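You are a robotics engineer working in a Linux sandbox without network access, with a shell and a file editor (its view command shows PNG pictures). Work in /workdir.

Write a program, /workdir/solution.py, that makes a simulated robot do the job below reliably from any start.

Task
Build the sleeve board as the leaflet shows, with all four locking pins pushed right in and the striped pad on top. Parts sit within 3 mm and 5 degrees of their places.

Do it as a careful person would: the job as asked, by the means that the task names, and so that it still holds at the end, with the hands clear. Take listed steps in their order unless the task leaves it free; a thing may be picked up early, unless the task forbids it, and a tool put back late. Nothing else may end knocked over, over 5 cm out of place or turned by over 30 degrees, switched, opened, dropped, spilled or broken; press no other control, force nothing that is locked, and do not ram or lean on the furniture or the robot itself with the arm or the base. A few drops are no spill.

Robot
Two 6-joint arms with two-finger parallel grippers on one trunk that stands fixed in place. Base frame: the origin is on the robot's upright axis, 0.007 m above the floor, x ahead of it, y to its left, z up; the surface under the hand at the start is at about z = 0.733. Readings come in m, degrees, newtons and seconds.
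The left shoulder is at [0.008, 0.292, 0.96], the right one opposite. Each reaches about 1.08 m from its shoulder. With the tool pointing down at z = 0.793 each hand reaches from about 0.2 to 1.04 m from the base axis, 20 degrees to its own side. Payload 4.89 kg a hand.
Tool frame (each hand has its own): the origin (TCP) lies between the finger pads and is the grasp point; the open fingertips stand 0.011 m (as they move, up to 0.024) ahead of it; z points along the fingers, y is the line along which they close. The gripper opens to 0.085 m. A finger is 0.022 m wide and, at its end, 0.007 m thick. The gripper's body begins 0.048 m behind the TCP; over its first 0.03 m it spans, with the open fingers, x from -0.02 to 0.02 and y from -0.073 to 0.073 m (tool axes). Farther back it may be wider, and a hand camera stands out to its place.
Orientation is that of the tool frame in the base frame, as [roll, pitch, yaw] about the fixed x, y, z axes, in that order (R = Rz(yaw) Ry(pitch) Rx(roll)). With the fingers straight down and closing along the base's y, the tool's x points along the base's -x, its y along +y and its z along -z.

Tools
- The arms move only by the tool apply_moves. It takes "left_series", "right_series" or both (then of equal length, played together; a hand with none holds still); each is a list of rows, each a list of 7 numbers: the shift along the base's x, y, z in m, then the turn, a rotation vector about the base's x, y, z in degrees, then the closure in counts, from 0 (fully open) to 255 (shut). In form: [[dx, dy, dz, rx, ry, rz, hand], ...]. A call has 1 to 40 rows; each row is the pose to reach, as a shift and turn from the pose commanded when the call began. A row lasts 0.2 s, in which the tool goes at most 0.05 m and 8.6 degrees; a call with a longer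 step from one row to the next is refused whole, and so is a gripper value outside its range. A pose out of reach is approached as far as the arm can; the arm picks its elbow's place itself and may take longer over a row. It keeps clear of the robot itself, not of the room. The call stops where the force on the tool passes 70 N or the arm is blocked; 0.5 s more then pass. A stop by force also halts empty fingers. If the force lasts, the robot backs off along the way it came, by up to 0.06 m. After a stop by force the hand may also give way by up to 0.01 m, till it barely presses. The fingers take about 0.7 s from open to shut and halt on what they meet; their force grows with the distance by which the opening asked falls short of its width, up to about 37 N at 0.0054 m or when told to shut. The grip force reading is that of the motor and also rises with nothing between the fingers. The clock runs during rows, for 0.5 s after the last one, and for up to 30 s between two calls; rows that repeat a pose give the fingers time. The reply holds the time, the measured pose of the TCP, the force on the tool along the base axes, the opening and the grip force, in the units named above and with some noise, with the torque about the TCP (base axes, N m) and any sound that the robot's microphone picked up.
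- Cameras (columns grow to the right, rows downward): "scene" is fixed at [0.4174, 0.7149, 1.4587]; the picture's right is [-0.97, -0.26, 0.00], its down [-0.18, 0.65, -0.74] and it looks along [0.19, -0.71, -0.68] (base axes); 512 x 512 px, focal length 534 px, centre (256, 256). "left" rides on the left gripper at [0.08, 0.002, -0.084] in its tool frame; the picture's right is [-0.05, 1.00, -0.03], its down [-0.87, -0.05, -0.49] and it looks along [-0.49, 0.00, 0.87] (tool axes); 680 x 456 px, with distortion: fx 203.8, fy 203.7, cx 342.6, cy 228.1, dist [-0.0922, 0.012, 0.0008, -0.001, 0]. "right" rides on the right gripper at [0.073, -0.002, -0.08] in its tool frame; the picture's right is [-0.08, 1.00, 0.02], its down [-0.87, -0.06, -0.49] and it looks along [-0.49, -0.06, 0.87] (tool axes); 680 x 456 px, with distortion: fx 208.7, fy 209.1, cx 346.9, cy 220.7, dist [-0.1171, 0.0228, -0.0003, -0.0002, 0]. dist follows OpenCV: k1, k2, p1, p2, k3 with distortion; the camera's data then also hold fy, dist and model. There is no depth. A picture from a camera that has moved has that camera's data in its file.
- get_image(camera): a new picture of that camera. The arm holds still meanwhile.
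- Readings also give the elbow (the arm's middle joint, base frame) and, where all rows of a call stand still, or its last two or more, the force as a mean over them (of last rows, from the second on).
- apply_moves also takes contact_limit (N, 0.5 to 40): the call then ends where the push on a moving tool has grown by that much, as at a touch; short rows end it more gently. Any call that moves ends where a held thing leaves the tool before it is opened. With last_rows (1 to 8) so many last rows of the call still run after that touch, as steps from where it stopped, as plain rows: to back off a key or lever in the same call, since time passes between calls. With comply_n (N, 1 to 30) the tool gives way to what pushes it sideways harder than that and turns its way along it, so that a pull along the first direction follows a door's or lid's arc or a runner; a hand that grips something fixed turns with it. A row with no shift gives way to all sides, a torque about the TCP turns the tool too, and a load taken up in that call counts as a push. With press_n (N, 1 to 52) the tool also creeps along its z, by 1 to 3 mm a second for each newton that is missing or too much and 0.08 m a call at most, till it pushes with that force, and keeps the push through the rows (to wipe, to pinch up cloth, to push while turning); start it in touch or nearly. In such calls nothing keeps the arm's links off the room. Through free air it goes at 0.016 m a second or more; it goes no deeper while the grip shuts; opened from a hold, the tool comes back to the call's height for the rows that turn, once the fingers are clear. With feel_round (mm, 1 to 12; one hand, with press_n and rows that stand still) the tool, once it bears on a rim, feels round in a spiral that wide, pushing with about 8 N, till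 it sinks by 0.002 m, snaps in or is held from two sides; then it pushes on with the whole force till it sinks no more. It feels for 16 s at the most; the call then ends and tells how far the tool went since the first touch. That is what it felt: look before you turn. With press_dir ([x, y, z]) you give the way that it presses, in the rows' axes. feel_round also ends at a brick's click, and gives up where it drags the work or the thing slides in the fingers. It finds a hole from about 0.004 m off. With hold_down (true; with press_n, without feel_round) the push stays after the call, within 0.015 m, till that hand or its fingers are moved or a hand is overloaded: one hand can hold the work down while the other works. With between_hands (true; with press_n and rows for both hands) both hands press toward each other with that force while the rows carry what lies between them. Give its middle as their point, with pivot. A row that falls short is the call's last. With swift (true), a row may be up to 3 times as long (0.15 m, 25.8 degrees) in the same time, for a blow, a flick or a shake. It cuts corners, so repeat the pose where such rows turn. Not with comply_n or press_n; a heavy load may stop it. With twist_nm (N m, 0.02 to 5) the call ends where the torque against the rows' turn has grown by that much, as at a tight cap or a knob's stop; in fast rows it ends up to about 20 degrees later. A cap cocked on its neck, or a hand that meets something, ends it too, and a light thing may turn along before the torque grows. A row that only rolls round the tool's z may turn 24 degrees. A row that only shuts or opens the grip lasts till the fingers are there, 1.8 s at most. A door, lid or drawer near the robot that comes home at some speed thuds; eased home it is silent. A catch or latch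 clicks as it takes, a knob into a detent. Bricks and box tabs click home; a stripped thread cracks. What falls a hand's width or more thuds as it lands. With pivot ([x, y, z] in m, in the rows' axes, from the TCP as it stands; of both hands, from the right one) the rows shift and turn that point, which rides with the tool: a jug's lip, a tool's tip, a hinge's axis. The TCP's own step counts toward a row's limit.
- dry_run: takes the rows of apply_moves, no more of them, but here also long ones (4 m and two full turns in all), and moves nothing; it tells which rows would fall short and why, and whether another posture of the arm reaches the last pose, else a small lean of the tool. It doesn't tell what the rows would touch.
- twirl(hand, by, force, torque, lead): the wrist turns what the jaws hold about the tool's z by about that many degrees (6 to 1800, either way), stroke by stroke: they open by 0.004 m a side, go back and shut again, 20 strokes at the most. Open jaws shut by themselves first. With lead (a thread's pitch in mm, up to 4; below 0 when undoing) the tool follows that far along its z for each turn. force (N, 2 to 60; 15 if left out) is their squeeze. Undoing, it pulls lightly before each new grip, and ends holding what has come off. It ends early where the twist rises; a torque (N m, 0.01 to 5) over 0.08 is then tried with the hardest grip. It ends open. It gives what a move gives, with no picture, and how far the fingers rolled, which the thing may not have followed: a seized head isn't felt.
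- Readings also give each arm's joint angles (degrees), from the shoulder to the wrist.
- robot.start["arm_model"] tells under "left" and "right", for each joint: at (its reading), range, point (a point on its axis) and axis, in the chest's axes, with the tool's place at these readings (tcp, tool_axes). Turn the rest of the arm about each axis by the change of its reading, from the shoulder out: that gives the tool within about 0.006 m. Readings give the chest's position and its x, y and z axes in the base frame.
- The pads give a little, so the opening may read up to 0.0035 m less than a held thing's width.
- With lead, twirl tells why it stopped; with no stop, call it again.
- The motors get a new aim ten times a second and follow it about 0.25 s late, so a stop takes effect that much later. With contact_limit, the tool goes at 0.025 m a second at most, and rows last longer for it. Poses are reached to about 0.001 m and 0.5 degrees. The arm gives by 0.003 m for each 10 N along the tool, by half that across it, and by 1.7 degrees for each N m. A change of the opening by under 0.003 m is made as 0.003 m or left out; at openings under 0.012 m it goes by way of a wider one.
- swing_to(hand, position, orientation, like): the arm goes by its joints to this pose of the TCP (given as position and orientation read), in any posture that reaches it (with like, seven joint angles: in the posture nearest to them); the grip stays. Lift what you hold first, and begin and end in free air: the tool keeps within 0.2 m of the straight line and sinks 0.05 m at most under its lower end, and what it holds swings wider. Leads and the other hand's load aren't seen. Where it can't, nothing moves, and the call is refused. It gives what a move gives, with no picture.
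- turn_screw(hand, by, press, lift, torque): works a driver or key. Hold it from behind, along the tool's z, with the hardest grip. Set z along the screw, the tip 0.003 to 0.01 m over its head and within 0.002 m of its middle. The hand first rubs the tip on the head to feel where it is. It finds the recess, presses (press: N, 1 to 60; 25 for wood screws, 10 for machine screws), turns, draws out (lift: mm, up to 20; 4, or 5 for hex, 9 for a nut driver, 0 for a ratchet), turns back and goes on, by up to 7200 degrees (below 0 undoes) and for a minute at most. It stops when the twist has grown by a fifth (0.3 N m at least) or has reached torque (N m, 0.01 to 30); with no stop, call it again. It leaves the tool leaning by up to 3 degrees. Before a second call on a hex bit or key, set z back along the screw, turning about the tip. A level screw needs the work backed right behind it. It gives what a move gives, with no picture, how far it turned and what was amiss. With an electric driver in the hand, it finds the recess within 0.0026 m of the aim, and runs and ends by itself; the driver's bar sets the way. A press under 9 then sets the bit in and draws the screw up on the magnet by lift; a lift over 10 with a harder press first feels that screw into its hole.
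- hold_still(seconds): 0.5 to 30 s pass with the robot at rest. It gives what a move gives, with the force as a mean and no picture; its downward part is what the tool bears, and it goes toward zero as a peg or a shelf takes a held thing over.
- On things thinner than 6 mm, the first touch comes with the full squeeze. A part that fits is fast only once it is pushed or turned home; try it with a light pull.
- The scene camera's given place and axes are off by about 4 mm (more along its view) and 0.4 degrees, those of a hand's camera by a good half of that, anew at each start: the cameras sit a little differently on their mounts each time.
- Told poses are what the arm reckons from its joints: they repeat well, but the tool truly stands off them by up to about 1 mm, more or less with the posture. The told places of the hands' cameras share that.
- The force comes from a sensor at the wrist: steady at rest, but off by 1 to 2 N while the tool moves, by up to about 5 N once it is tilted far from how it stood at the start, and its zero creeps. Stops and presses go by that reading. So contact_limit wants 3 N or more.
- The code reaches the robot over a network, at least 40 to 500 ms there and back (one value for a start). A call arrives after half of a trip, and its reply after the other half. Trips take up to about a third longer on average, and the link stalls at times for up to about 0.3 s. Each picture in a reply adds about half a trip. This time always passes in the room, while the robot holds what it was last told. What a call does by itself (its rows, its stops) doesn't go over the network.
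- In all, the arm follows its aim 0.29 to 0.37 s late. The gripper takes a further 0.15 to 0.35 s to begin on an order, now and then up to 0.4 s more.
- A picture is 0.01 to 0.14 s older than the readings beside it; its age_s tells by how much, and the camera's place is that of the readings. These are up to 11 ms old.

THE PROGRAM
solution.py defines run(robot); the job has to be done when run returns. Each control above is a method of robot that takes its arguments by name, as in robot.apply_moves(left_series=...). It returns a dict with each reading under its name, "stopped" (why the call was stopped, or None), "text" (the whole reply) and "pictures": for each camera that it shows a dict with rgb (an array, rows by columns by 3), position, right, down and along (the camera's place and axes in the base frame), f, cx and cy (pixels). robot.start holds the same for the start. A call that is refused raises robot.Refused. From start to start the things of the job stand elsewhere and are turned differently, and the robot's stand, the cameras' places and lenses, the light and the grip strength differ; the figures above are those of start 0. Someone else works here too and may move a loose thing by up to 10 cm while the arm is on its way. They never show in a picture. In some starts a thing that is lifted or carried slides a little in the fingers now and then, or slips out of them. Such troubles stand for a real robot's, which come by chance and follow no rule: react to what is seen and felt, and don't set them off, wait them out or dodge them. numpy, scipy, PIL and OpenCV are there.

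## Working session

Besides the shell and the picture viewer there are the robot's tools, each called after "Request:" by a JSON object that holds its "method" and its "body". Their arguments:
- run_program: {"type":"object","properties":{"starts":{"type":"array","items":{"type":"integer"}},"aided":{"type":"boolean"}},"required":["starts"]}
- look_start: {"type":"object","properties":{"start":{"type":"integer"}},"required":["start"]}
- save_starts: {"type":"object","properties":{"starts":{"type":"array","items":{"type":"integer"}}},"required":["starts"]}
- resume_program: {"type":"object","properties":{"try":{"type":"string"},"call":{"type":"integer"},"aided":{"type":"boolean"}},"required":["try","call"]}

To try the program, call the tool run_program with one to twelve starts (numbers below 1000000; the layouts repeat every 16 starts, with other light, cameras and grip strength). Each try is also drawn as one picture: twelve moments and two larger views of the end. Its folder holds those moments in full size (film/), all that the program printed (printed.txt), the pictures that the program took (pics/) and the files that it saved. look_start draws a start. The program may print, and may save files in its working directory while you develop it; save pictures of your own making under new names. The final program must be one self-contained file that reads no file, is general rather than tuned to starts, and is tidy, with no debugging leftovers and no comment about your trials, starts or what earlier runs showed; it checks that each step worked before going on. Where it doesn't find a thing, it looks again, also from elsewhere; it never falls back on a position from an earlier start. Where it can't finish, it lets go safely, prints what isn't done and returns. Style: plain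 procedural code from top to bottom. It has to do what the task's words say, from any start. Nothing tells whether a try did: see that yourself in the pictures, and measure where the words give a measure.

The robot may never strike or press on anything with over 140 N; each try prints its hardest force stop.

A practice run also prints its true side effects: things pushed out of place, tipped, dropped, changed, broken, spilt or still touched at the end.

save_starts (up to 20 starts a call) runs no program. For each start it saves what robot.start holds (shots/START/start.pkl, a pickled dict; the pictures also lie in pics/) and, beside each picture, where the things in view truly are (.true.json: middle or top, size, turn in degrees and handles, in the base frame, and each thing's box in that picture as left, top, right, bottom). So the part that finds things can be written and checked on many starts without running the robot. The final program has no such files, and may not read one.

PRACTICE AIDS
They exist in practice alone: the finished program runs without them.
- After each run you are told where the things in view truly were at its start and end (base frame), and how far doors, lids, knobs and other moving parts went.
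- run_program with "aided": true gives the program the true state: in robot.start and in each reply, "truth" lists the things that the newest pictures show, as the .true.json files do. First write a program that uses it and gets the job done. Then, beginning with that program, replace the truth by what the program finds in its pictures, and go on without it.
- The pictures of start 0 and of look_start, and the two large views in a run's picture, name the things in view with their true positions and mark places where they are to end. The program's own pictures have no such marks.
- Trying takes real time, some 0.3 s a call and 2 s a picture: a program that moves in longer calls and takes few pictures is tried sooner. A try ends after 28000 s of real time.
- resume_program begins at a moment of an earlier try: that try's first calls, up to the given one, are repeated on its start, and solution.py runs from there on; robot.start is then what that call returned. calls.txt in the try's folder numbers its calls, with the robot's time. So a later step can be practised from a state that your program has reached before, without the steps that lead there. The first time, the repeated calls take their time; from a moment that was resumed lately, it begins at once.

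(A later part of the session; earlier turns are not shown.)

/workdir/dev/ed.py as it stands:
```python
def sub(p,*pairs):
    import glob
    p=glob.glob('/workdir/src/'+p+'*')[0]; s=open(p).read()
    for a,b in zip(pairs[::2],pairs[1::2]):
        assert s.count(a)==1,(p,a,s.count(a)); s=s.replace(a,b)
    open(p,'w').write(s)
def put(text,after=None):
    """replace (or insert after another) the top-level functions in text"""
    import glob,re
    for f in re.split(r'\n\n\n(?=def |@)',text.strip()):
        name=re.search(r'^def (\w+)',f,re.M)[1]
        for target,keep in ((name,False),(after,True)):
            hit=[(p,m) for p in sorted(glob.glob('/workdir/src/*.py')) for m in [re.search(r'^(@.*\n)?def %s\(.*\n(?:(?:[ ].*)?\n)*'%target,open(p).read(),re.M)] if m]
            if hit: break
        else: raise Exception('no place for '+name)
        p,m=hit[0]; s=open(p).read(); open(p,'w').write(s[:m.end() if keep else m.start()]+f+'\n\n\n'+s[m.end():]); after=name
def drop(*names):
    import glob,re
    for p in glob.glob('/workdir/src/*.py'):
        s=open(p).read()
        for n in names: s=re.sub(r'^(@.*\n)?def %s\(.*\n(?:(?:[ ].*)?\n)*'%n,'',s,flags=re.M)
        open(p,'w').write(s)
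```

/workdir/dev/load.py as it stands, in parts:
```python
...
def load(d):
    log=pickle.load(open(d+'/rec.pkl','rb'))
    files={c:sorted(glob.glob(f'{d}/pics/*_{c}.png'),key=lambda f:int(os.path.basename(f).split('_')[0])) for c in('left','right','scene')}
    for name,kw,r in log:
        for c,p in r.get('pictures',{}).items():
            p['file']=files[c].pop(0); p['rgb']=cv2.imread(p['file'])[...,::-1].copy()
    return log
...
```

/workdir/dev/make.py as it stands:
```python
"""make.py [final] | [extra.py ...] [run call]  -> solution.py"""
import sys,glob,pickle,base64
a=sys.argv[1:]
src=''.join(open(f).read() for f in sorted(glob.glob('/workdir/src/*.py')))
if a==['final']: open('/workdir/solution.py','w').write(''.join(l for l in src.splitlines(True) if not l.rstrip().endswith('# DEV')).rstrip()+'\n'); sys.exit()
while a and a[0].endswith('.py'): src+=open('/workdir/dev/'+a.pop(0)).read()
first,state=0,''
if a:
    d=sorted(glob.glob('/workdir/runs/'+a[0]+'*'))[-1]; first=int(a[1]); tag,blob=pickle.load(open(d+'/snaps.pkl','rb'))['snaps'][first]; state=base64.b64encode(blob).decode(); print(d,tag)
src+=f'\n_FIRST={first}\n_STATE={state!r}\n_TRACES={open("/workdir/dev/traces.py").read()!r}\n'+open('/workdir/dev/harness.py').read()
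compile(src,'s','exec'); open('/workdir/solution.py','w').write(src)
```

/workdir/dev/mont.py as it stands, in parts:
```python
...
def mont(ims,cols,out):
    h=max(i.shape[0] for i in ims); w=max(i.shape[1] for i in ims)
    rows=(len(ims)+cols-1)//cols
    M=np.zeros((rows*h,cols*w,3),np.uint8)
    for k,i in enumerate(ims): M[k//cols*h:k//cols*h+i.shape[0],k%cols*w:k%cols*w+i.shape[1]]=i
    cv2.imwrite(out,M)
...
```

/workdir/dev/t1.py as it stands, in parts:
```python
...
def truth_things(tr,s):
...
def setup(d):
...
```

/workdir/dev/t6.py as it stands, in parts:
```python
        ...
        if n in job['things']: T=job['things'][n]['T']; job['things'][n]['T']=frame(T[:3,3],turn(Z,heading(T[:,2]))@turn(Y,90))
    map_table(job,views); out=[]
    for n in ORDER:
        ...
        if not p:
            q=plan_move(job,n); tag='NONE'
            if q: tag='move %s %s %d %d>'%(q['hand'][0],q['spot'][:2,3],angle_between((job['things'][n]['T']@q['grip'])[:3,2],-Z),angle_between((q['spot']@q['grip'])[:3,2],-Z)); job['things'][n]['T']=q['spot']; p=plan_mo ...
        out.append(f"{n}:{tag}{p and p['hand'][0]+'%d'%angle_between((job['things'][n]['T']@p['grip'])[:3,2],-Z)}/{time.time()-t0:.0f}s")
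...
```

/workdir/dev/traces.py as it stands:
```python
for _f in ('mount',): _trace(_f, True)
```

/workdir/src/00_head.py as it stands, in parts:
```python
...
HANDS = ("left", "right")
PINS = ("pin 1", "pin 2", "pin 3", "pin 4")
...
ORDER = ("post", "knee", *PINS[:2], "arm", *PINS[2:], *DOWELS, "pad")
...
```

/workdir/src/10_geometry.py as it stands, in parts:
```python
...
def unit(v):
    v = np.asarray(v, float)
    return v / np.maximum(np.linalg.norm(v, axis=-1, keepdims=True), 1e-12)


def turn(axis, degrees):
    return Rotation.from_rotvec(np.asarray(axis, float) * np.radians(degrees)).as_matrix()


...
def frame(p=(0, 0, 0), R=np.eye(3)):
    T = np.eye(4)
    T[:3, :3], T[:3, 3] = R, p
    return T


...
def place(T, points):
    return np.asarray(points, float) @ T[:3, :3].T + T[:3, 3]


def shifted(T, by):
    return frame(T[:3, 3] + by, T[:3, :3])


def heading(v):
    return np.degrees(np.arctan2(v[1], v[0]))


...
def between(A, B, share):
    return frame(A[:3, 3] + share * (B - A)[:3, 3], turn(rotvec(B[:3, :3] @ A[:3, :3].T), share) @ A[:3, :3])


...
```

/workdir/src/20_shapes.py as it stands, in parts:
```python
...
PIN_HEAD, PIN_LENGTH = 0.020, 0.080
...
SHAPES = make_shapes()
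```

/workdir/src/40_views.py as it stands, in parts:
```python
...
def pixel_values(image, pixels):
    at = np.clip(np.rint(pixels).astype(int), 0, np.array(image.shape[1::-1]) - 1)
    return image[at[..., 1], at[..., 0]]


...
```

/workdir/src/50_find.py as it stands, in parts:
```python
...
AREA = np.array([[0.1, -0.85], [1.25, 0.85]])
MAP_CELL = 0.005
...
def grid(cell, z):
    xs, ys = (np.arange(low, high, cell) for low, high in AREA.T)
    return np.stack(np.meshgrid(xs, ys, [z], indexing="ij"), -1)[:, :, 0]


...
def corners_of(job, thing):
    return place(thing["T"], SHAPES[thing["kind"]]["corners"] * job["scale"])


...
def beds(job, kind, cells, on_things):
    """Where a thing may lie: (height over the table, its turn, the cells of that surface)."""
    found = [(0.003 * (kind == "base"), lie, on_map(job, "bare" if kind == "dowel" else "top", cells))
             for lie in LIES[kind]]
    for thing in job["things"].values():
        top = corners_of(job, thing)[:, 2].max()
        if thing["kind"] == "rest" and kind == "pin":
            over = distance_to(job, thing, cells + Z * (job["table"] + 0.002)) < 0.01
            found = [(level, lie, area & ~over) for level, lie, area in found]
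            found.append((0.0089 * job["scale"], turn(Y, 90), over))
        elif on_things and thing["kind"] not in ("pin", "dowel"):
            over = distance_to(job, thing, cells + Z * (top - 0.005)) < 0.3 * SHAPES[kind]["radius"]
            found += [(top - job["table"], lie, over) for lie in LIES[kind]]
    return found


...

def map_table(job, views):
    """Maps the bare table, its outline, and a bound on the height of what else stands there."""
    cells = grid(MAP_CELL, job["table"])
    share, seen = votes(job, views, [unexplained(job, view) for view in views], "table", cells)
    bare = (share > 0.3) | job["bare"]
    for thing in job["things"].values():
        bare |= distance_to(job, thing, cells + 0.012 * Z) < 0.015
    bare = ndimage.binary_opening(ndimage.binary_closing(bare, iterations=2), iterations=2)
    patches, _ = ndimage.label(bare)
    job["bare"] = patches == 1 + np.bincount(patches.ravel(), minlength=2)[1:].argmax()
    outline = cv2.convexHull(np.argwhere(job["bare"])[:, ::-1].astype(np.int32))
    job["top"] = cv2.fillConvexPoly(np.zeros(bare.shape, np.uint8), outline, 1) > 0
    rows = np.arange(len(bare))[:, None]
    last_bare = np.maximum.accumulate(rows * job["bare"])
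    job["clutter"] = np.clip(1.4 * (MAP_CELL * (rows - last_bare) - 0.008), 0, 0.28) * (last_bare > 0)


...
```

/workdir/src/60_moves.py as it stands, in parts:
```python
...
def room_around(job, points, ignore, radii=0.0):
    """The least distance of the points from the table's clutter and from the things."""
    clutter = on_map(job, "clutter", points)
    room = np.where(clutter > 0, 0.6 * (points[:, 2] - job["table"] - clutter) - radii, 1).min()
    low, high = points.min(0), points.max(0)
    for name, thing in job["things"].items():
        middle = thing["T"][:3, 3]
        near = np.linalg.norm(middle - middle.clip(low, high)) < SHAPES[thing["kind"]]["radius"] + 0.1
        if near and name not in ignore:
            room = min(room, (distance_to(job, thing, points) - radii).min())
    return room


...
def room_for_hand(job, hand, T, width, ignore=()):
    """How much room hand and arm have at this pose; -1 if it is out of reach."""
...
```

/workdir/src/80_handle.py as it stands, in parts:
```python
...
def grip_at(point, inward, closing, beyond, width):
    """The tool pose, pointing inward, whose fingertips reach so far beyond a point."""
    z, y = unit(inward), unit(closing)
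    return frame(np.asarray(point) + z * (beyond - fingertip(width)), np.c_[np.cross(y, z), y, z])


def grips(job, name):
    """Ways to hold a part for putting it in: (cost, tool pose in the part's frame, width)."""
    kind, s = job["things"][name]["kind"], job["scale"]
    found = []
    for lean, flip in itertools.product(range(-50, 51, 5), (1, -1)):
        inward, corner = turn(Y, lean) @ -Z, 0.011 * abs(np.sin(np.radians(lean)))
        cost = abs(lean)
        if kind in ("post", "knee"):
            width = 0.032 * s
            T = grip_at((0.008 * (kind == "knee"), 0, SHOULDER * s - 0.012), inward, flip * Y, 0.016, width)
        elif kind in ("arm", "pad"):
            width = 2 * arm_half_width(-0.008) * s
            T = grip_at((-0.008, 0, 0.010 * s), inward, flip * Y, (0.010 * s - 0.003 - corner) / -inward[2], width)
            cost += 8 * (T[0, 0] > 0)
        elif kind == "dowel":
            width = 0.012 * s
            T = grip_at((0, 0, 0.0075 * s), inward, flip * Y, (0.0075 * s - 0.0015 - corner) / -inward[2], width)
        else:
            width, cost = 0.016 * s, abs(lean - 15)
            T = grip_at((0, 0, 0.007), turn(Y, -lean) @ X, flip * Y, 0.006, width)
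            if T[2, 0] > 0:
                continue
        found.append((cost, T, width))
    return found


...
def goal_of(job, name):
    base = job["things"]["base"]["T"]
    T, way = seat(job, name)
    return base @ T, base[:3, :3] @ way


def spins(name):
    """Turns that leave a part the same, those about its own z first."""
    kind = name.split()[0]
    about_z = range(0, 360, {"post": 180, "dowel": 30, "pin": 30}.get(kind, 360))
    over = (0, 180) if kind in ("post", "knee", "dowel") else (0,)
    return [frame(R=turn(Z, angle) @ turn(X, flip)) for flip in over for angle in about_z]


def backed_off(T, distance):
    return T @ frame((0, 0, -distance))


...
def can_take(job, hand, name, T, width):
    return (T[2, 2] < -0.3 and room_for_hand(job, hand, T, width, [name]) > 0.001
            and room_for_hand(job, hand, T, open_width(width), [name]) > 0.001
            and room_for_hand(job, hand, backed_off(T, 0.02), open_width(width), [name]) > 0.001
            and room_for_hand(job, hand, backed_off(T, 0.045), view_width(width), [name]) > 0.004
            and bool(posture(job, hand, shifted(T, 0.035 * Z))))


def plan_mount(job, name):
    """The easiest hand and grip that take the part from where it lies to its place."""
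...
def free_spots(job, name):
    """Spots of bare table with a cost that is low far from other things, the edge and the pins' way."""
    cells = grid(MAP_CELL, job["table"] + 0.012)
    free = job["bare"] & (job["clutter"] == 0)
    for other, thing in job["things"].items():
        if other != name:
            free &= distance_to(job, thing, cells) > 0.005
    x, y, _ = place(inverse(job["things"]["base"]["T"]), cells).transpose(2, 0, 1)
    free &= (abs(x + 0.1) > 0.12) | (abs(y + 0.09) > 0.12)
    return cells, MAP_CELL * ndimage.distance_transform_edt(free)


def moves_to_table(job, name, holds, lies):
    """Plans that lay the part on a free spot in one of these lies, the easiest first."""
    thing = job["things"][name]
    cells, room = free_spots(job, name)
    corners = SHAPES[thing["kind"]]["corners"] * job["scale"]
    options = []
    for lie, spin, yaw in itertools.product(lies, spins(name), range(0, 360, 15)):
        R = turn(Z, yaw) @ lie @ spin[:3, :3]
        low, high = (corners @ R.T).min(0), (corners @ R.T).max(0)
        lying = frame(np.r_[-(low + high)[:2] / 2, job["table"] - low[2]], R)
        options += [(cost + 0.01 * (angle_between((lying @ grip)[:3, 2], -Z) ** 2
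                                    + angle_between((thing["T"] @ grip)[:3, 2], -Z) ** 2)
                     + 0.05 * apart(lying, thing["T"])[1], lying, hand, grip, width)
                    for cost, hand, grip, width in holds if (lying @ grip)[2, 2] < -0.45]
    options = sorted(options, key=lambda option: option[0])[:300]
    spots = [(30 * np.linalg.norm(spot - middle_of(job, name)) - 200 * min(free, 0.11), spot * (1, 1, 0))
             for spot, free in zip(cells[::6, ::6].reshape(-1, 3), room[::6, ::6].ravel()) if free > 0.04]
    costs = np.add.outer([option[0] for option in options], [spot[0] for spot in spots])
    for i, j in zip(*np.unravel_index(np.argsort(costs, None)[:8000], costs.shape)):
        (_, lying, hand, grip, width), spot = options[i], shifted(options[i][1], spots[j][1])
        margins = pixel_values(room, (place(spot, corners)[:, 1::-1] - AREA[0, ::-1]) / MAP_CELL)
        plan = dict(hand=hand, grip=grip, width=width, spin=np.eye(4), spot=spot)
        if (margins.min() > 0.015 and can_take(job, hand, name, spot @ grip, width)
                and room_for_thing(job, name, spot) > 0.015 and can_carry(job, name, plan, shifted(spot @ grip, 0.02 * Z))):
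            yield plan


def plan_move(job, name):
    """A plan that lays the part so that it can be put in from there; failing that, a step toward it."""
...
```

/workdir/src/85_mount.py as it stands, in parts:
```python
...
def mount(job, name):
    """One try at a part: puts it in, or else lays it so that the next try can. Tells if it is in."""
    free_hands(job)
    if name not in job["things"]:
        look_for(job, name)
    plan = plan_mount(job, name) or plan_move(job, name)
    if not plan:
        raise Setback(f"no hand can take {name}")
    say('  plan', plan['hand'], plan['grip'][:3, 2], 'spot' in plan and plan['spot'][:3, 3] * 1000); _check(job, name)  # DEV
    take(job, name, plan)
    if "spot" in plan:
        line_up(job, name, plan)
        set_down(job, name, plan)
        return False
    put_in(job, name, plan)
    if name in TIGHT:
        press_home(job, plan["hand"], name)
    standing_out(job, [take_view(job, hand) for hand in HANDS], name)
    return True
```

```bash
cd /workdir && export OPENBLAS_NUM_THREADS=1 && cat > dev/top.py <<'E'
"""top view of a job"""
from at import *
def topview(job,k=2,extra=()):
    im=np.zeros(job['bare'].shape+(3,),np.uint8); im[job['bare']]=(90,110,90); im[...,2]=np.maximum(im[...,2],(job['clutter']>0)*np.clip(80+job['clutter']*1500,0,255))
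    im=cv2.resize(im,None,fx=k,fy=k,interpolation=cv2.INTER_NEAREST)
    px=lambda p:np.rint((np.asarray(p)[...,1::-1]-AREA[0,::-1])/MAP_CELL*k+k/2).astype(np.int32)
    for n,t in job['things'].items():
        for pc in SHAPES[t['kind']]['pieces']:
            cv2.polylines(im,[cv2.convexHull(px(place(t['T'],pc*job['scale'])))],True,{'pin':(255,0,255),'base':(0,255,255),'dowel':(255,255,0)}.get(t['kind'],(255,255,255)),1)
    for n in PINS[:2]:
        g,w=goal_of(job,n); cv2.line(im,px(g[:3,3]),px(g[:3,3]-1.3*w),(0,255,0),1)
    for p in extra: cv2.circle(im,px(p),2,(255,128,0),-1)
    return im[::-1,::-1][k*20:-k*30,k*40:-k*40].copy()
def truthjob(s):
    job,views,tr=setup(f'runs/006_start{s}'); job.update(bare=False,load={},built=['base'],lost={})
    b=[t for t in tr if t['name']=='base board'][0]; job['scale']=s0=b['size'][0]/.38; job['table']=b['foot_top_z'][0]
    job['things']={(k[:-1]+' '+str(int(k[-1])+1) if k[-1].isdigit() else k):v for k,v in truth_things(tr,s0).items()}
    for n in PINS:
        if n in job['things']: T=job['things'][n]['T']; job['things'][n]['T']=frame(T[:3,3],turn(Z,heading(T[:,2]))@turn(Y,90))
    map_table(job,views); return job,views
if __name__=='__main__':
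    ims=[]
    for s in sys.argv[1:]:
        job,_=truthjob(s); pickle.dump(job,open(f'/workdir/v/job{s}.pkl','wb')); ims.append(topview(job))
    mont(ims,2,'/workdir/v/a.png')
E
python3 dev/top.py 2 3 5 8; ls shots runs
```

```text
runs:
002_start1
003_start1
004_start14
006_start0
006_start2
006_start3
006_start4
006_start5
006_start7
006_start8
006_start9
007_start0
008_start0
009_start0
010_start0
011_start0
012_start0
013_start0
014_start0
015_start0
016_start0
017_start0

shots:
0
1
10
100
1000
1001
101
11
12
13
14
15
16
17
18
19
2
20
24
25
27
3
32
33
36
4
40
41
5
5003
6
7
77777
8
9
999999
```

View /workdir/v/a.png

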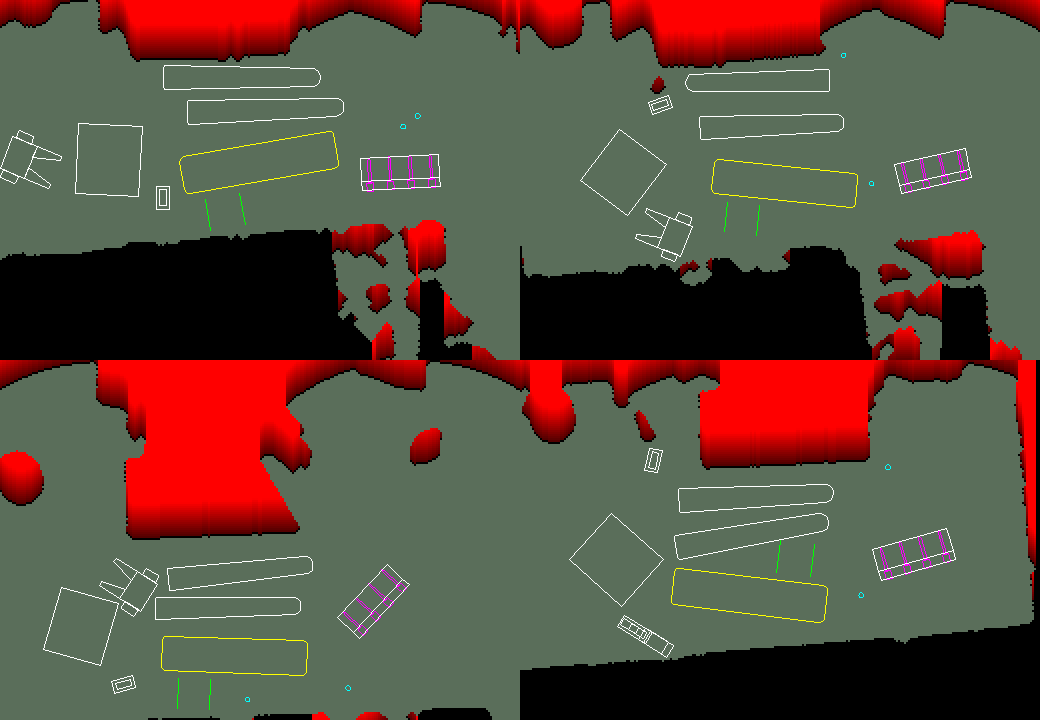

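```bash
cd /workdir && export OPENBLAS_NUM_THREADS=1 && cat > dev/t7.py <<'E'
from top import *
for s in sys.argv[1:]:
    job=pickle.load(open(f'/workdir/v/job{s}.pkl','rb'))
    for n in ('post','knee'): job['things'][n]['T']=goal_of(job,n)[0]; job['built'].append(n)
    for name in PINS[:2]:
        lying,(goal,way)=job['things'][name]['T'],goal_of(job,name)
        print(s,name,lying[:3,3],lying[:3,2],goal[:3,3],way)
        for (cost,grip,width),hand in itertools.product(sorted(grips(job,name),key=lambda g:g[0]),HANDS):
            takes=[T for T in (lying@spin@grip for spin in spins(name)) if can_take(job,hand,name,T,width)]
            puts=[]
            for put in [goal@spin@grip for spin in spins(name)]:
                hover=shifted(put,-way-.02*unit(way))
                if put[2,2]<-.3 and all(room_for_hand(job,hand,T,width+.008,[name])>.0008 for T in (put,hover,between(put,hover,.5),backed_off(put,.045))): puts.append(put)
            if takes or puts: print('  ',hand[0],round(np.degrees(np.arcsin(grip[2,2]))),len(takes),len(puts),end=';')
        print()
E
python3 dev/t7.py 2 3 5 8
```

```text
2 pin 1 [ 0.67 -0.28  0.76] [1.   0.05 0.  ] [0.65 0.13 0.75] [0.06 0.01 0.  ]
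   l 15 0 1;   r 15 0 1;   l 10 0 1;   r 10 0 1;   l 20 0 1;   r 20 0 1;   r 5 1 0;   l 25 0 1;   r 25 0 1;   r 0 1 0;   l 30 0 1;   r 30 0 1;   r -5 1 0;   l 35 0 1;   r 35 0 1;   r -10 1 0;   l 40 0 1;   r 40 0 1;   r -15 1 0;   r -20 1 0;   r -25 1 0;   r -30 1 0;   r -35 1 0;   r -40 1 0;
2 pin 2 [ 0.67 -0.33  0.76] [1.   0.05 0.  ] [0.66 0.05 0.75] [0.06 0.01 0.  ]
   l 15 0 1;   r 15 1 1;   l 10 0 1;   r 10 1 1;   l 20 0 1;   r 20 1 1;   r 5 1 0;   l 25 1 1;   r 25 1 1;   r 0 1 0;   l 30 0 1;   r 30 0 1;   r -5 1 0;   l 35 0 1;   r 35 0 1;   r -10 1 0;   l 40 0 1;   r 40 0 1;   r -15 1 0;   r -20 1 0;   r -25 1 0;   r -30 1 0;   r -35 1 0;   r -40 1 0;
3 pin 1 [ 0.67 -0.33  0.76] [0.97 0.22 0.  ] [0.64 0.13 0.75] [ 0.06 -0.01  0.  ]
   r 10 1 0;   r 5 1 0;   r 0 1 0;   r -5 1 0;   r -10 1 0;   r -15 1 0;   r -20 1 0;   r -25 1 0;   r -30 1 0;   r -35 1 0;   r -40 1 0;
3 pin 2 [ 0.68 -0.37  0.76] [0.97 0.22 0.  ] [0.63 0.05 0.75] [ 0.06 -0.01  0.  ]
   r 5 1 0;   r 0 1 0;   r -5 1 0;   r -10 1 0;   r -15 1 0;   r -20 1 0;   r -25 1 0;   r -30 1 0;   r -35 1 0;   r -40 1 0;
5 pin 1 [ 0.46 -0.27  0.75] [0.68 0.73 0.  ] [0.35 0.2  0.75] [ 0.06 -0.    0.  ]
   l 15 1 0;   r 15 1 0;   l 10 1 0;   r 10 1 0;   l 20 1 0;   r 20 1 0;   l 5 1 0;   r 5 1 0;   l 25 1 0;   r 25 1 0;   l 0 1 0;   r 0 1 0;   l 30 1 0;   r 30 1 0;   l -5 1 0;   r -5 1 0;   l 35 1 0;   l -10 1 0;   r -10 1 0;   l -15 1 0;   r -15 1 0;   l -20 1 0;   r -20 1 0;   l -25 1 0;   r -25 1 0;
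5 pin 2 [ 0.5  -0.3   0.75] [0.68 0.73 0.  ] [0.35 0.12 0.75] [ 0.06 -0.    0.  ]
   l 15 1 0;   r 15 1 0;   l 10 1 0;   r 10 1 0;   l 20 1 0;   r 20 1 0;   l 5 1 0;   r 5 1 0;   l 25 1 0;   r 25 1 0;   l 0 1 0;   r 0 1 0;   l 30 1 0;   r 30 1 0;   l -5 1 0;   r -5 1 0;   l -10 1 0;   r -10 1 0;   l -15 1 0;   r -15 1 0;   l -20 1 0;   r -20 1 0;   l -25 1 0;   r -25 1 0;
8 pin 1 [ 0.6  -0.28  0.76] [0.96 0.28 0.  ] [ 0.61 -0.08  0.75] [-0.06  0.01  0.  ]
   l 15 1 1;   r 15 1 1;   l 10 1 1;   r 10 1 1;   l 20 1 1;   r 20 1 1;   l 5 1 0;   r 5 1 0;   l 25 1 1;   r 25 1 1;   l 0 1 0;   r 0 1 0;   l 30 1 0;   r 30 1 1;   l -5 1 0;   r -5 1 0;   l 35 1 0;   r 35 1 1;   l -10 1 0;   r -10 1 0;   l 40 1 0;   r 40 1 0;   r -15 1 0;   r -20 1 0;   r -25 1 0;   r -30 1 0;   r -35 1 0;   r -40 1 0;
8 pin 2 [ 0.61 -0.33  0.76] [0.96 0.28 0.  ] [0.62 0.   0.75] [-0.06  0.01  0.  ]
   l 15 1 0;   r 15 1 0;   l 10 1 0;   r 10 1 0;   l 20 1 0;   r 20 1 0;   r 5 1 0;   l 25 1 0;   r 25 1 0;   r 0 1 0;   l 30 1 0;   r 30 1 0;   r -5 1 0;   l 35 1 0;   r 35 1 0;   r -10 1 0;   l 40 1 0;   r 40 1 0;   r -15 1 0;   r -20 1 0;   r -25 1 0;   r -30 1 0;   r -35 1 0;   r -40 1 0;
```

```bash
cd /workdir && export OPENBLAS_NUM_THREADS=1 && cat dev/mont.py && python3 - <<'E'
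import sys; sys.path.insert(0,'dev')
from mont import mont
import cv2
mont([cv2.resize(cv2.imread(f'shots/{i}/pics/000_scene.png'),(320,320),interpolation=cv2.INTER_AREA) for i in range(16)],4,'v/a.png')
E
```

```text
import sys,pickle,cv2,numpy as np
def mont(ims,cols,out):
    h=max(i.shape[0] for i in ims); w=max(i.shape[1] for i in ims)
    rows=(len(ims)+cols-1)//cols
    M=np.zeros((rows*h,cols*w,3),np.uint8)
    for k,i in enumerate(ims): M[k//cols*h:k//cols*h+i.shape[0],k%cols*w:k%cols*w+i.shape[1]]=i
    cv2.imwrite(out,M)
if __name__=='__main__':
    L=pickle.load(open(sys.argv[1]+'/log.pkl','rb'))
    idx=[int(a) for a in sys.argv[2].split(',')]
    ims=[]
    for i in idx:
        im=L[i][2]['pictures'][L[i][1]]['rgb'][::-1,::-1,::-1].copy()
        if len(sys.argv)>3: im=cv2.resize(im[130:370,180:500],None,fx=2,fy=2,interpolation=cv2.INTER_CUBIC)
        cv2.putText(im,f'{i} {L[i][0]}',(5,15),0,0.5,(0,255,255),1); ims.append(im)
    mont(ims,2,'/workdir/v/a.png')
```

View /workdir/v/a.png

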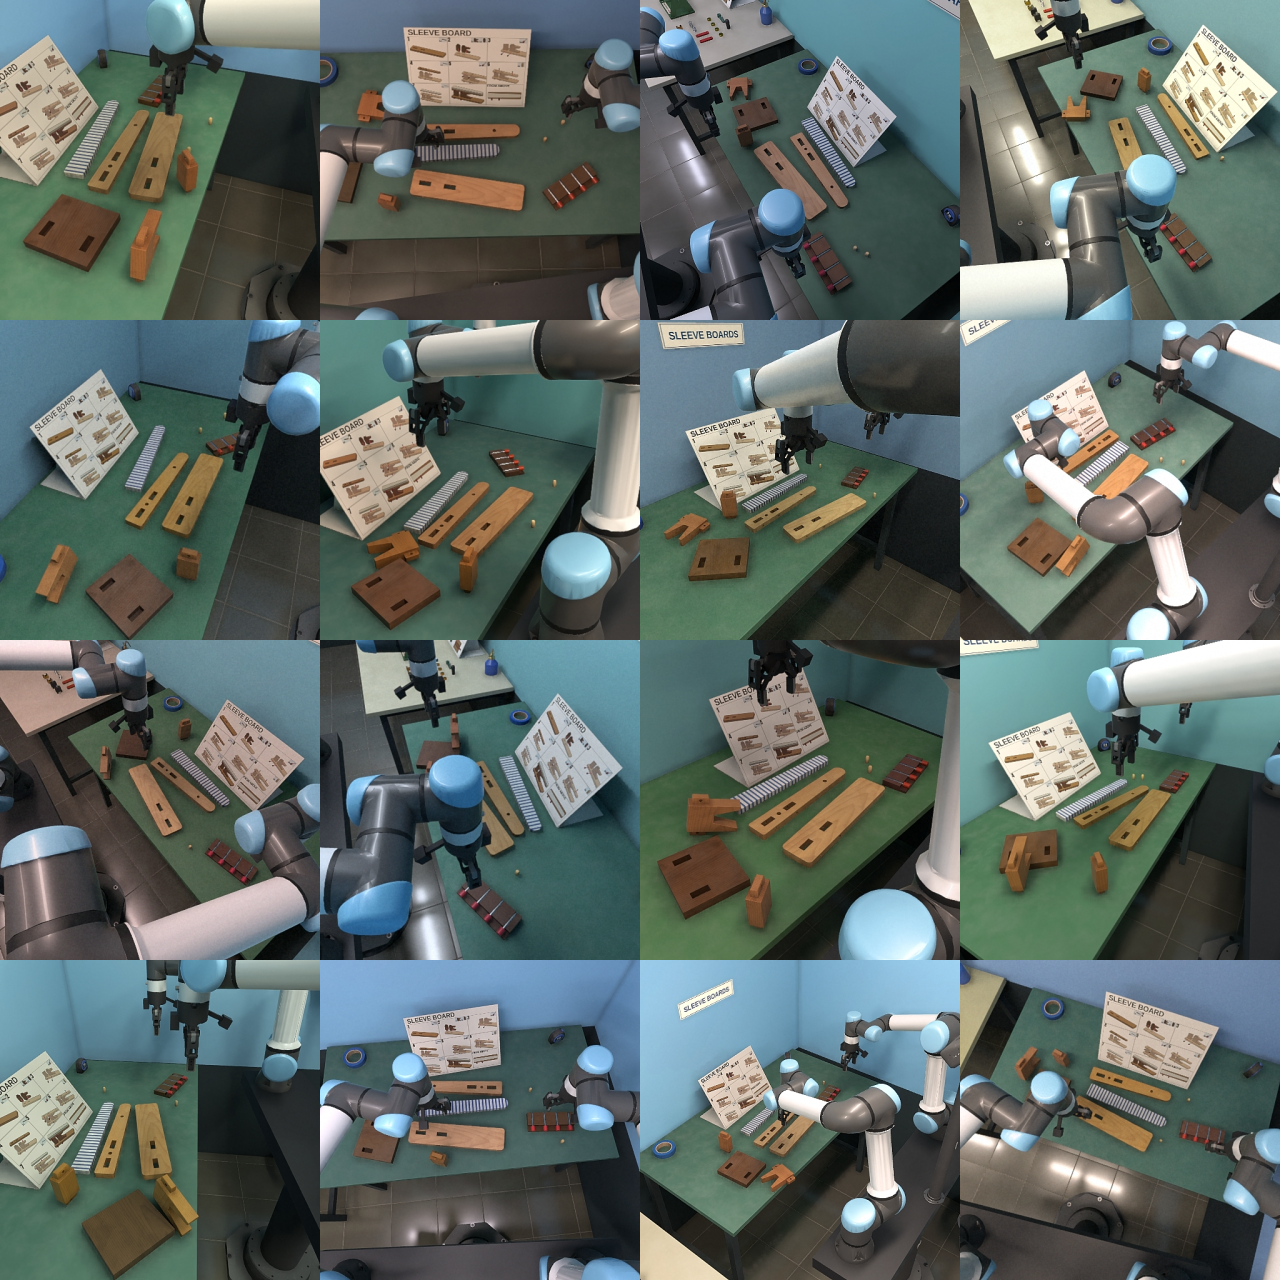

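```bash
cd /workdir && export OPENBLAS_NUM_THREADS=1 && python3 - <<'E'
import sys; sys.path.insert(0,'dev')
from ed import *
put('''
def behind_front_edge(bare):
    """The cells behind the straight line along which most columns of the map begin."""
    rows, columns = np.indices(bare.shape)
    first = (bare & (bare.cumsum(0) == 1))
    lines = []
    for slope in np.arange(-0.3, 0.3, 0.01):
        offsets = rows[first] - slope * columns[first]
        support = (abs(offsets[:, None] - offsets) < 1.5).sum(1)
        lines += [(support[i], offsets[i], slope) for i in np.argsort(-support)[:1]]
    _, offset, slope = max(lines, default=(0, 0, 0))
    return rows >= offset + slope * columns
''', after='find')
sub('50','''    outline = cv2.convexHull(np.argwhere(job["bare"])''','''    job["bare"] &= behind_front_edge(job["bare"])
    outline = cv2.convexHull(np.argwhere(job["bare"])''')
E
python3 dev/top.py 2 3 5 8 0 4 7 9; python3 dev/t7.py 2 3 5 | cut -c1-250
```

```text
2 pin 1 [ 0.67 -0.28  0.76] [1.   0.05 0.  ] [0.65 0.13 0.75] [0.06 0.01 0.  ]
   l 15 1 1;   r 15 1 1;   l 10 1 1;   r 10 1 1;   l 20 1 1;   r 20 1 1;   r 5 1 0;   l 25 1 1;   r 25 1 1;   r 0 1 0;   l 30 1 1;   r 30 1 1;   r -5 1 0;   l 35 1 1;   r 35 1 1;   r -10 1 0;   l 40 1 1;   r 40 1 1;   r -15 1 0;   l 45 1 0;   r 45 1 
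2 pin 2 [ 0.67 -0.33  0.76] [1.   0.05 0.  ] [0.66 0.05 0.75] [0.06 0.01 0.  ]
   l 15 0 1;   r 15 1 1;   l 10 0 1;   r 10 1 1;   l 20 0 1;   r 20 1 1;   r 5 1 0;   l 25 1 1;   r 25 1 1;   r 0 1 0;   l 30 1 1;   r 30 1 1;   r -5 1 0;   l 35 1 1;   r 35 1 1;   r -10 1 0;   l 40 1 1;   r 40 1 1;   r -15 1 0;   l 45 1 0;   r 45 1 
3 pin 1 [ 0.67 -0.33  0.76] [0.97 0.22 0.  ] [0.64 0.13 0.75] [ 0.06 -0.01  0.  ]
   r 15 1 0;   r 10 1 0;   r 20 1 0;   r 5 1 0;   r 25 1 0;   r 0 1 0;   l 30 1 0;   r 30 1 0;   r -5 1 0;   l 35 1 0;   r 35 1 0;   r -10 1 0;   l 40 1 0;   r 40 1 0;   r -15 1 0;   r -20 1 0;   r -25 1 0;   r -30 1 0;   r -35 1 0;   r -40 1 0;
3 pin 2 [ 0.68 -0.37  0.76] [0.97 0.22 0.  ] [0.63 0.05 0.75] [ 0.06 -0.01  0.  ]
   r 15 1 0;   r 10 1 0;   r 20 1 0;   r 5 1 0;   r 25 1 0;   r 0 1 0;   r 30 1 0;   r -5 1 0;   r 35 1 0;   r -10 1 0;   r 40 1 0;   r -15 1 0;   r -20 1 0;   r -25 1 0;   r -30 1 0;   r -35 1 0;   r -40 1 0;
5 pin 1 [ 0.46 -0.27  0.75] [0.68 0.73 0.  ] [0.35 0.2  0.75] [ 0.06 -0.    0.  ]
   l 15 1 0;   r 15 1 0;   l 10 1 0;   r 10 1 0;   l 20 1 0;   r 20 1 0;   l 5 1 0;   r 5 1 0;   l 25 1 0;   r 25 1 0;   l 0 1 0;   r 0 1 0;   l 30 1 0;   r 30 1 0;   l -5 1 0;   r -5 1 0;   l 35 1 0;   l -10 1 0;   r -10 1 0;   l -15 1 0;   r -15 1 
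5 pin 2 [ 0.5  -0.3   0.75] [0.68 0.73 0.  ] [0.35 0.12 0.75] [ 0.06 -0.    0.  ]
   l 15 1 0;   r 15 1 0;   l 10 1 0;   r 10 1 0;   l 20 1 0;   r 20 1 0;   l 5 1 0;   r 5 1 0;   l 25 1 0;   r 25 1 0;   l 0 1 0;   r 0 1 0;   l 30 1 0;   r 30 1 0;   l -5 1 0;   r -5 1 0;   l -10 1 0;   r -10 1 0;   l -15 1 0;   r -15 1 0;   l -20 1
```

View /workdir/v/a.png

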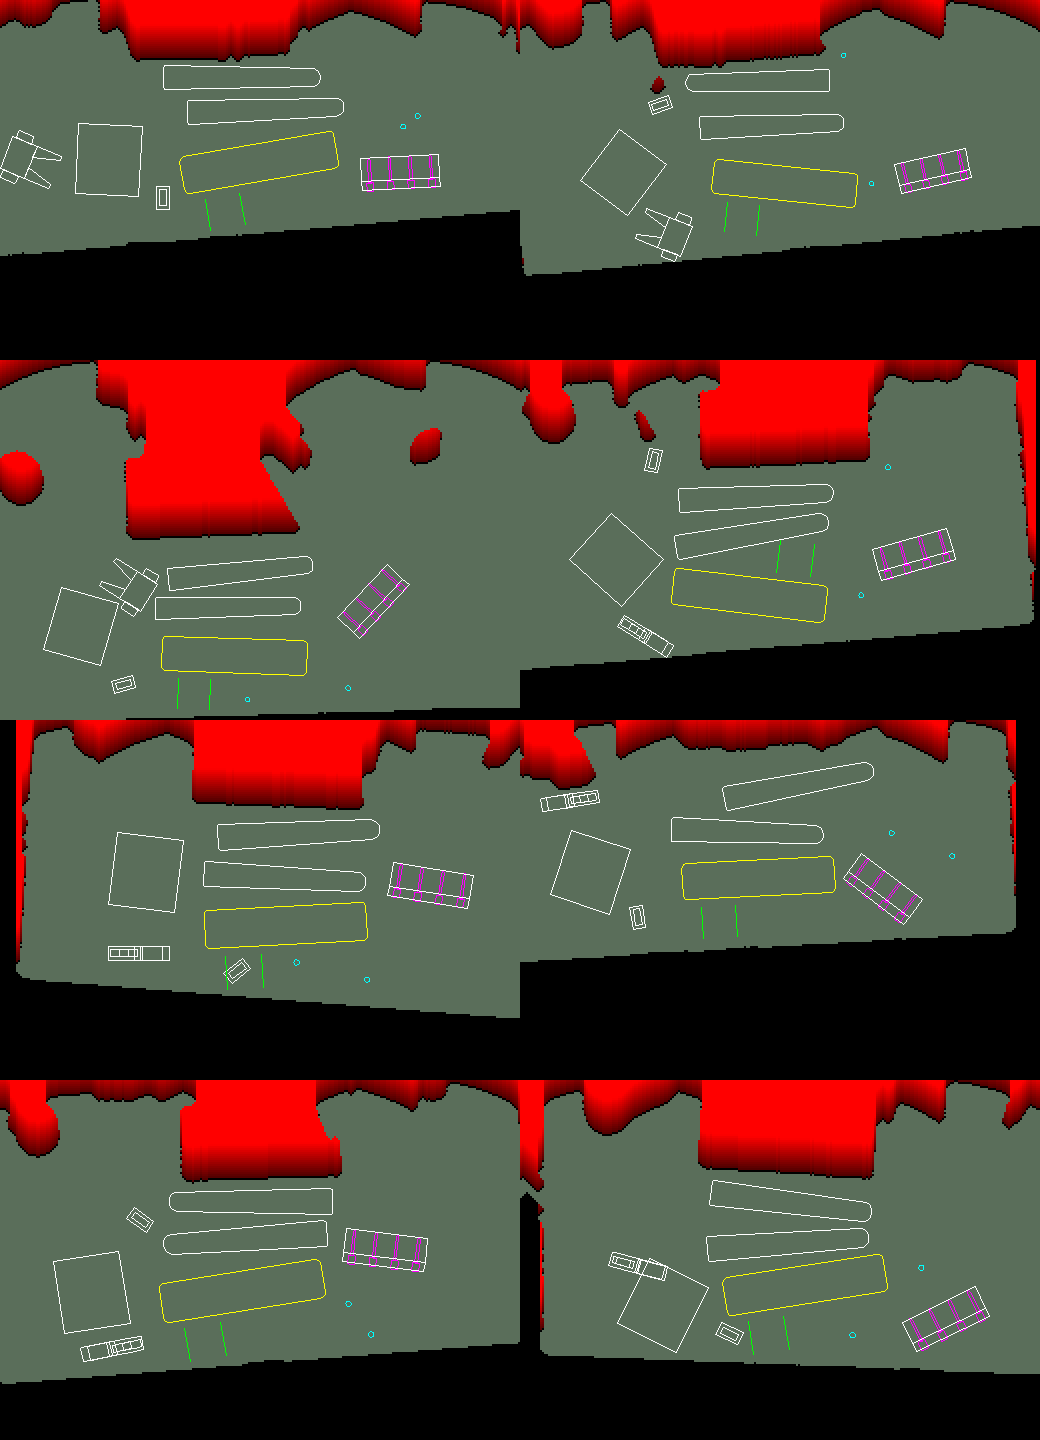

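```bash
cd /workdir && export OPENBLAS_NUM_THREADS=1 && python3 - <<'E'
import sys; sys.path.insert(0,'dev')
from ed import *
sub('80','T = grip_at((0, 0, 0.007), turn','T = grip_at((0, 0, PIN_HEAD * s - 0.0135), turn')
E
python3 dev/t6.py 2 3 5 8
```

```text
2 post:l0/0s knee:move l [0.78 0.59] 44 46>l13/1s pin 1:r15/0s pin 2:r15/0s arm:r0/0s pin 3:r15/0s pin 4:r15/0s dowel 1:r0/1s dowel 2:r0/1s pad:l34/0s
3 post:l0/0s knee:move r [0.55 0.27] 45 46>l13/1s pin 1:r15/0s pin 2:r15/0s arm:l24/1s pin 3:r15/0s pin 4:r15/0s dowel 1:r14/2s dowel 2:r4/1s pad:l0/0s
5 post:r0/0s knee:move l [0.68 0.42] 29 60>l13/1s pin 1:r15/0s pin 2:r15/0s arm:l0/0s pin 3:r15/0s pin 4:r15/0s dowel 1:r0/2s dowel 2:r0/1s pad:l0/0s
8 post:l0/0s knee:l12/0s pin 1:r14/0s pin 2:move r [ 0.81 -0.41] 0 5>None/13s arm:r0/0s pin 3:r14/0s pin 4:r14/0s dowel 1:r0/1s dowel 2:l0/2s pad:r0/0s
```

```bash
cd /workdir && export OPENBLAS_NUM_THREADS=1 && python3 - <<'E'
import sys; sys.path.insert(0,'dev')
from ed import *
put('''
def blocker(job, name):
    """A loose part that has to make way before this one can be put in, if that is what it takes."""
    loose = [other for other in ORDER if other in job["things"] and other not in (name, *job["built"])]
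    cleared = dict(job, things={other: thing for other, thing in job["things"].items() if other not in loose})
    for other in loose if plan_mount(cleared, name) else ():
        cleared["things"][other] = job["things"][other]
        if not plan_mount(cleared, name):
            return other
    return None
''', after='plan_move')
sub('80','''    free = job["bare"] & (job["clutter"] == 0)
''','''    free = job["bare"] & job["workplace"] & (job["clutter"] == 0)
''','''        margins = pixel_values(room, (place(spot, corners)[:, 1::-1] - AREA[0, ::-1]) / MAP_CELL)
''','''        margins = on_map(room, place(spot, SHAPES[thing["kind"]]["points"][::4] * job["scale"]))
''')
put('''
def to_map(points):
    return (np.asarray(points)[..., 1::-1] - AREA[0, ::-1]) / MAP_CELL


def on_map(layer, points):
    return pixel_values(layer, to_map(points))


def covered_by(points):
    """The cells of the map that lie between these points."""
    outline = cv2.convexHull(np.rint(to_map(points)).astype(np.int32))
    return cv2.fillConvexPoly(np.zeros(grid(MAP_CELL, 0).shape[:2], np.uint8), outline, 1) > 0
''', after='grid')
sub('50','''    outline = cv2.convexHull(np.argwhere(job["bare"])[:, ::-1].astype(np.int32))
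    job["top"] = cv2.fillConvexPoly(np.zeros(bare.shape, np.uint8), outline, 1) > 0
''','''    job["top"] = covered_by(cells[job["bare"]]) if job["bare"].any() else job["bare"]
''','''on_map(job, "bare" if kind == "dowel" else "top", cells)''','''on_map(job["bare" if kind == "dowel" else "top"], cells)''')
sub('60','on_map(job, "clutter", points)','on_map(job["clutter"], points)')
sub('70','''    map_table(job, views)
    return True
''','''    map_table(job, views)
    corners = np.vstack([corners_of(job, thing) for thing in job["things"].values()])
    job["workplace"] = covered_by(np.vstack([corners + step for step in (0.04 * X, -X, 0.04 * Y, -0.04 * Y)]))
    return True
''')
sub('85','''    plan = plan_mount(job, name) or plan_move(job, name)
    if not plan:
''','''    plan = plan_mount(job, name)
    for name in () if plan else (blocker(job, name), name):
        plan = name and plan_move(job, name)
        if plan:
            break
    if not plan:
''')
s=open('dev/t6.py').read()
s=s.replace("map_table(job,views); out=[]","map_table(job,views); out=[]; corners=np.vstack([corners_of(job,t) for t in job['things'].values()]); job['workplace']=covered_by(np.vstack([corners + step for step in (0.04 * X, -X, 0.04 * Y, -0.04 * Y)]))")
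s=s.replace("q=plan_move(job,n); tag='NONE'","m=blocker(job,n) or n; q=plan_move(job,m); tag='NONE'").replace("tag='move %s %s %d %d>'%(","tag='move %s %s %s %d %d>'%(m,").replace("(job['things'][n]['T']@q['grip'])","(job['things'][m]['T']@q['grip'])").replace("job['things'][n]['T']=q['spot']","job['things'][m]['T']=q['spot']")
open('dev/t6.py','w').write(s)
E
python3 dev/t6.py 2 3 4 5 8; grep -n "on_map" src/*.py | cut -c1-120; python3 dev/make.py
```

```text
2 post:l0/0s knee:move knee l [0.78 0.59] 44 46>l13/1s pin 1:r15/0s pin 2:r15/0s arm:r0/0s pin 3:r15/0s pin 4:r15/0s dowel 1:r0/1s dowel 2:r0/1s pad:l34/0s
3 post:l0/0s knee:move knee r [0.55 0.27] 45 46>l13/1s pin 1:r15/0s pin 2:r15/0s arm:l24/0s pin 3:r15/0s pin 4:r15/0s dowel 1:r14/1s dowel 2:r4/1s pad:l0/0s
4 post:l0/0s knee:l12/0s pin 1:l15/0s pin 2:l15/0s arm:l0/0s pin 3:l15/0s pin 4:l15/0s dowel 1:r4/1s dowel 2:r0/1s pad:move pad l [ 0.94 -0.04] 45 45>r29/1s
5 post:r0/0s knee:move knee r [0.6  0.29] 29 60>l13/1s pin 1:r15/0s pin 2:r15/0s arm:l0/0s pin 3:r15/0s pin 4:r15/0s dowel 1:r0/2s dowel 2:r0/1s pad:l0/0s
8 post:l0/0s knee:l12/0s pin 1:r14/1s pin 2:move arm l [0.46 0.32] 0 0>r14/3s arm:r0/0s pin 3:r14/0s pin 4:r14/0s dowel 1:r0/1s dowel 2:l0/2s pad:r0/0s
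src/50_find.py:76:    found = [(0.003 * (kind == "base"), lie, on_map(job["bare" if kind == "dowel" else "top"], cells))
src/50_find.py:267:def on_map(layer, points):
src/60_moves.py:27:    clutter = on_map(job["clutter"], points)
src/80_handle.py:183:        margins = on_map(room, place(spot, SHAPES[thing["kind"]]["points"][::4] * job["scale"]))
```

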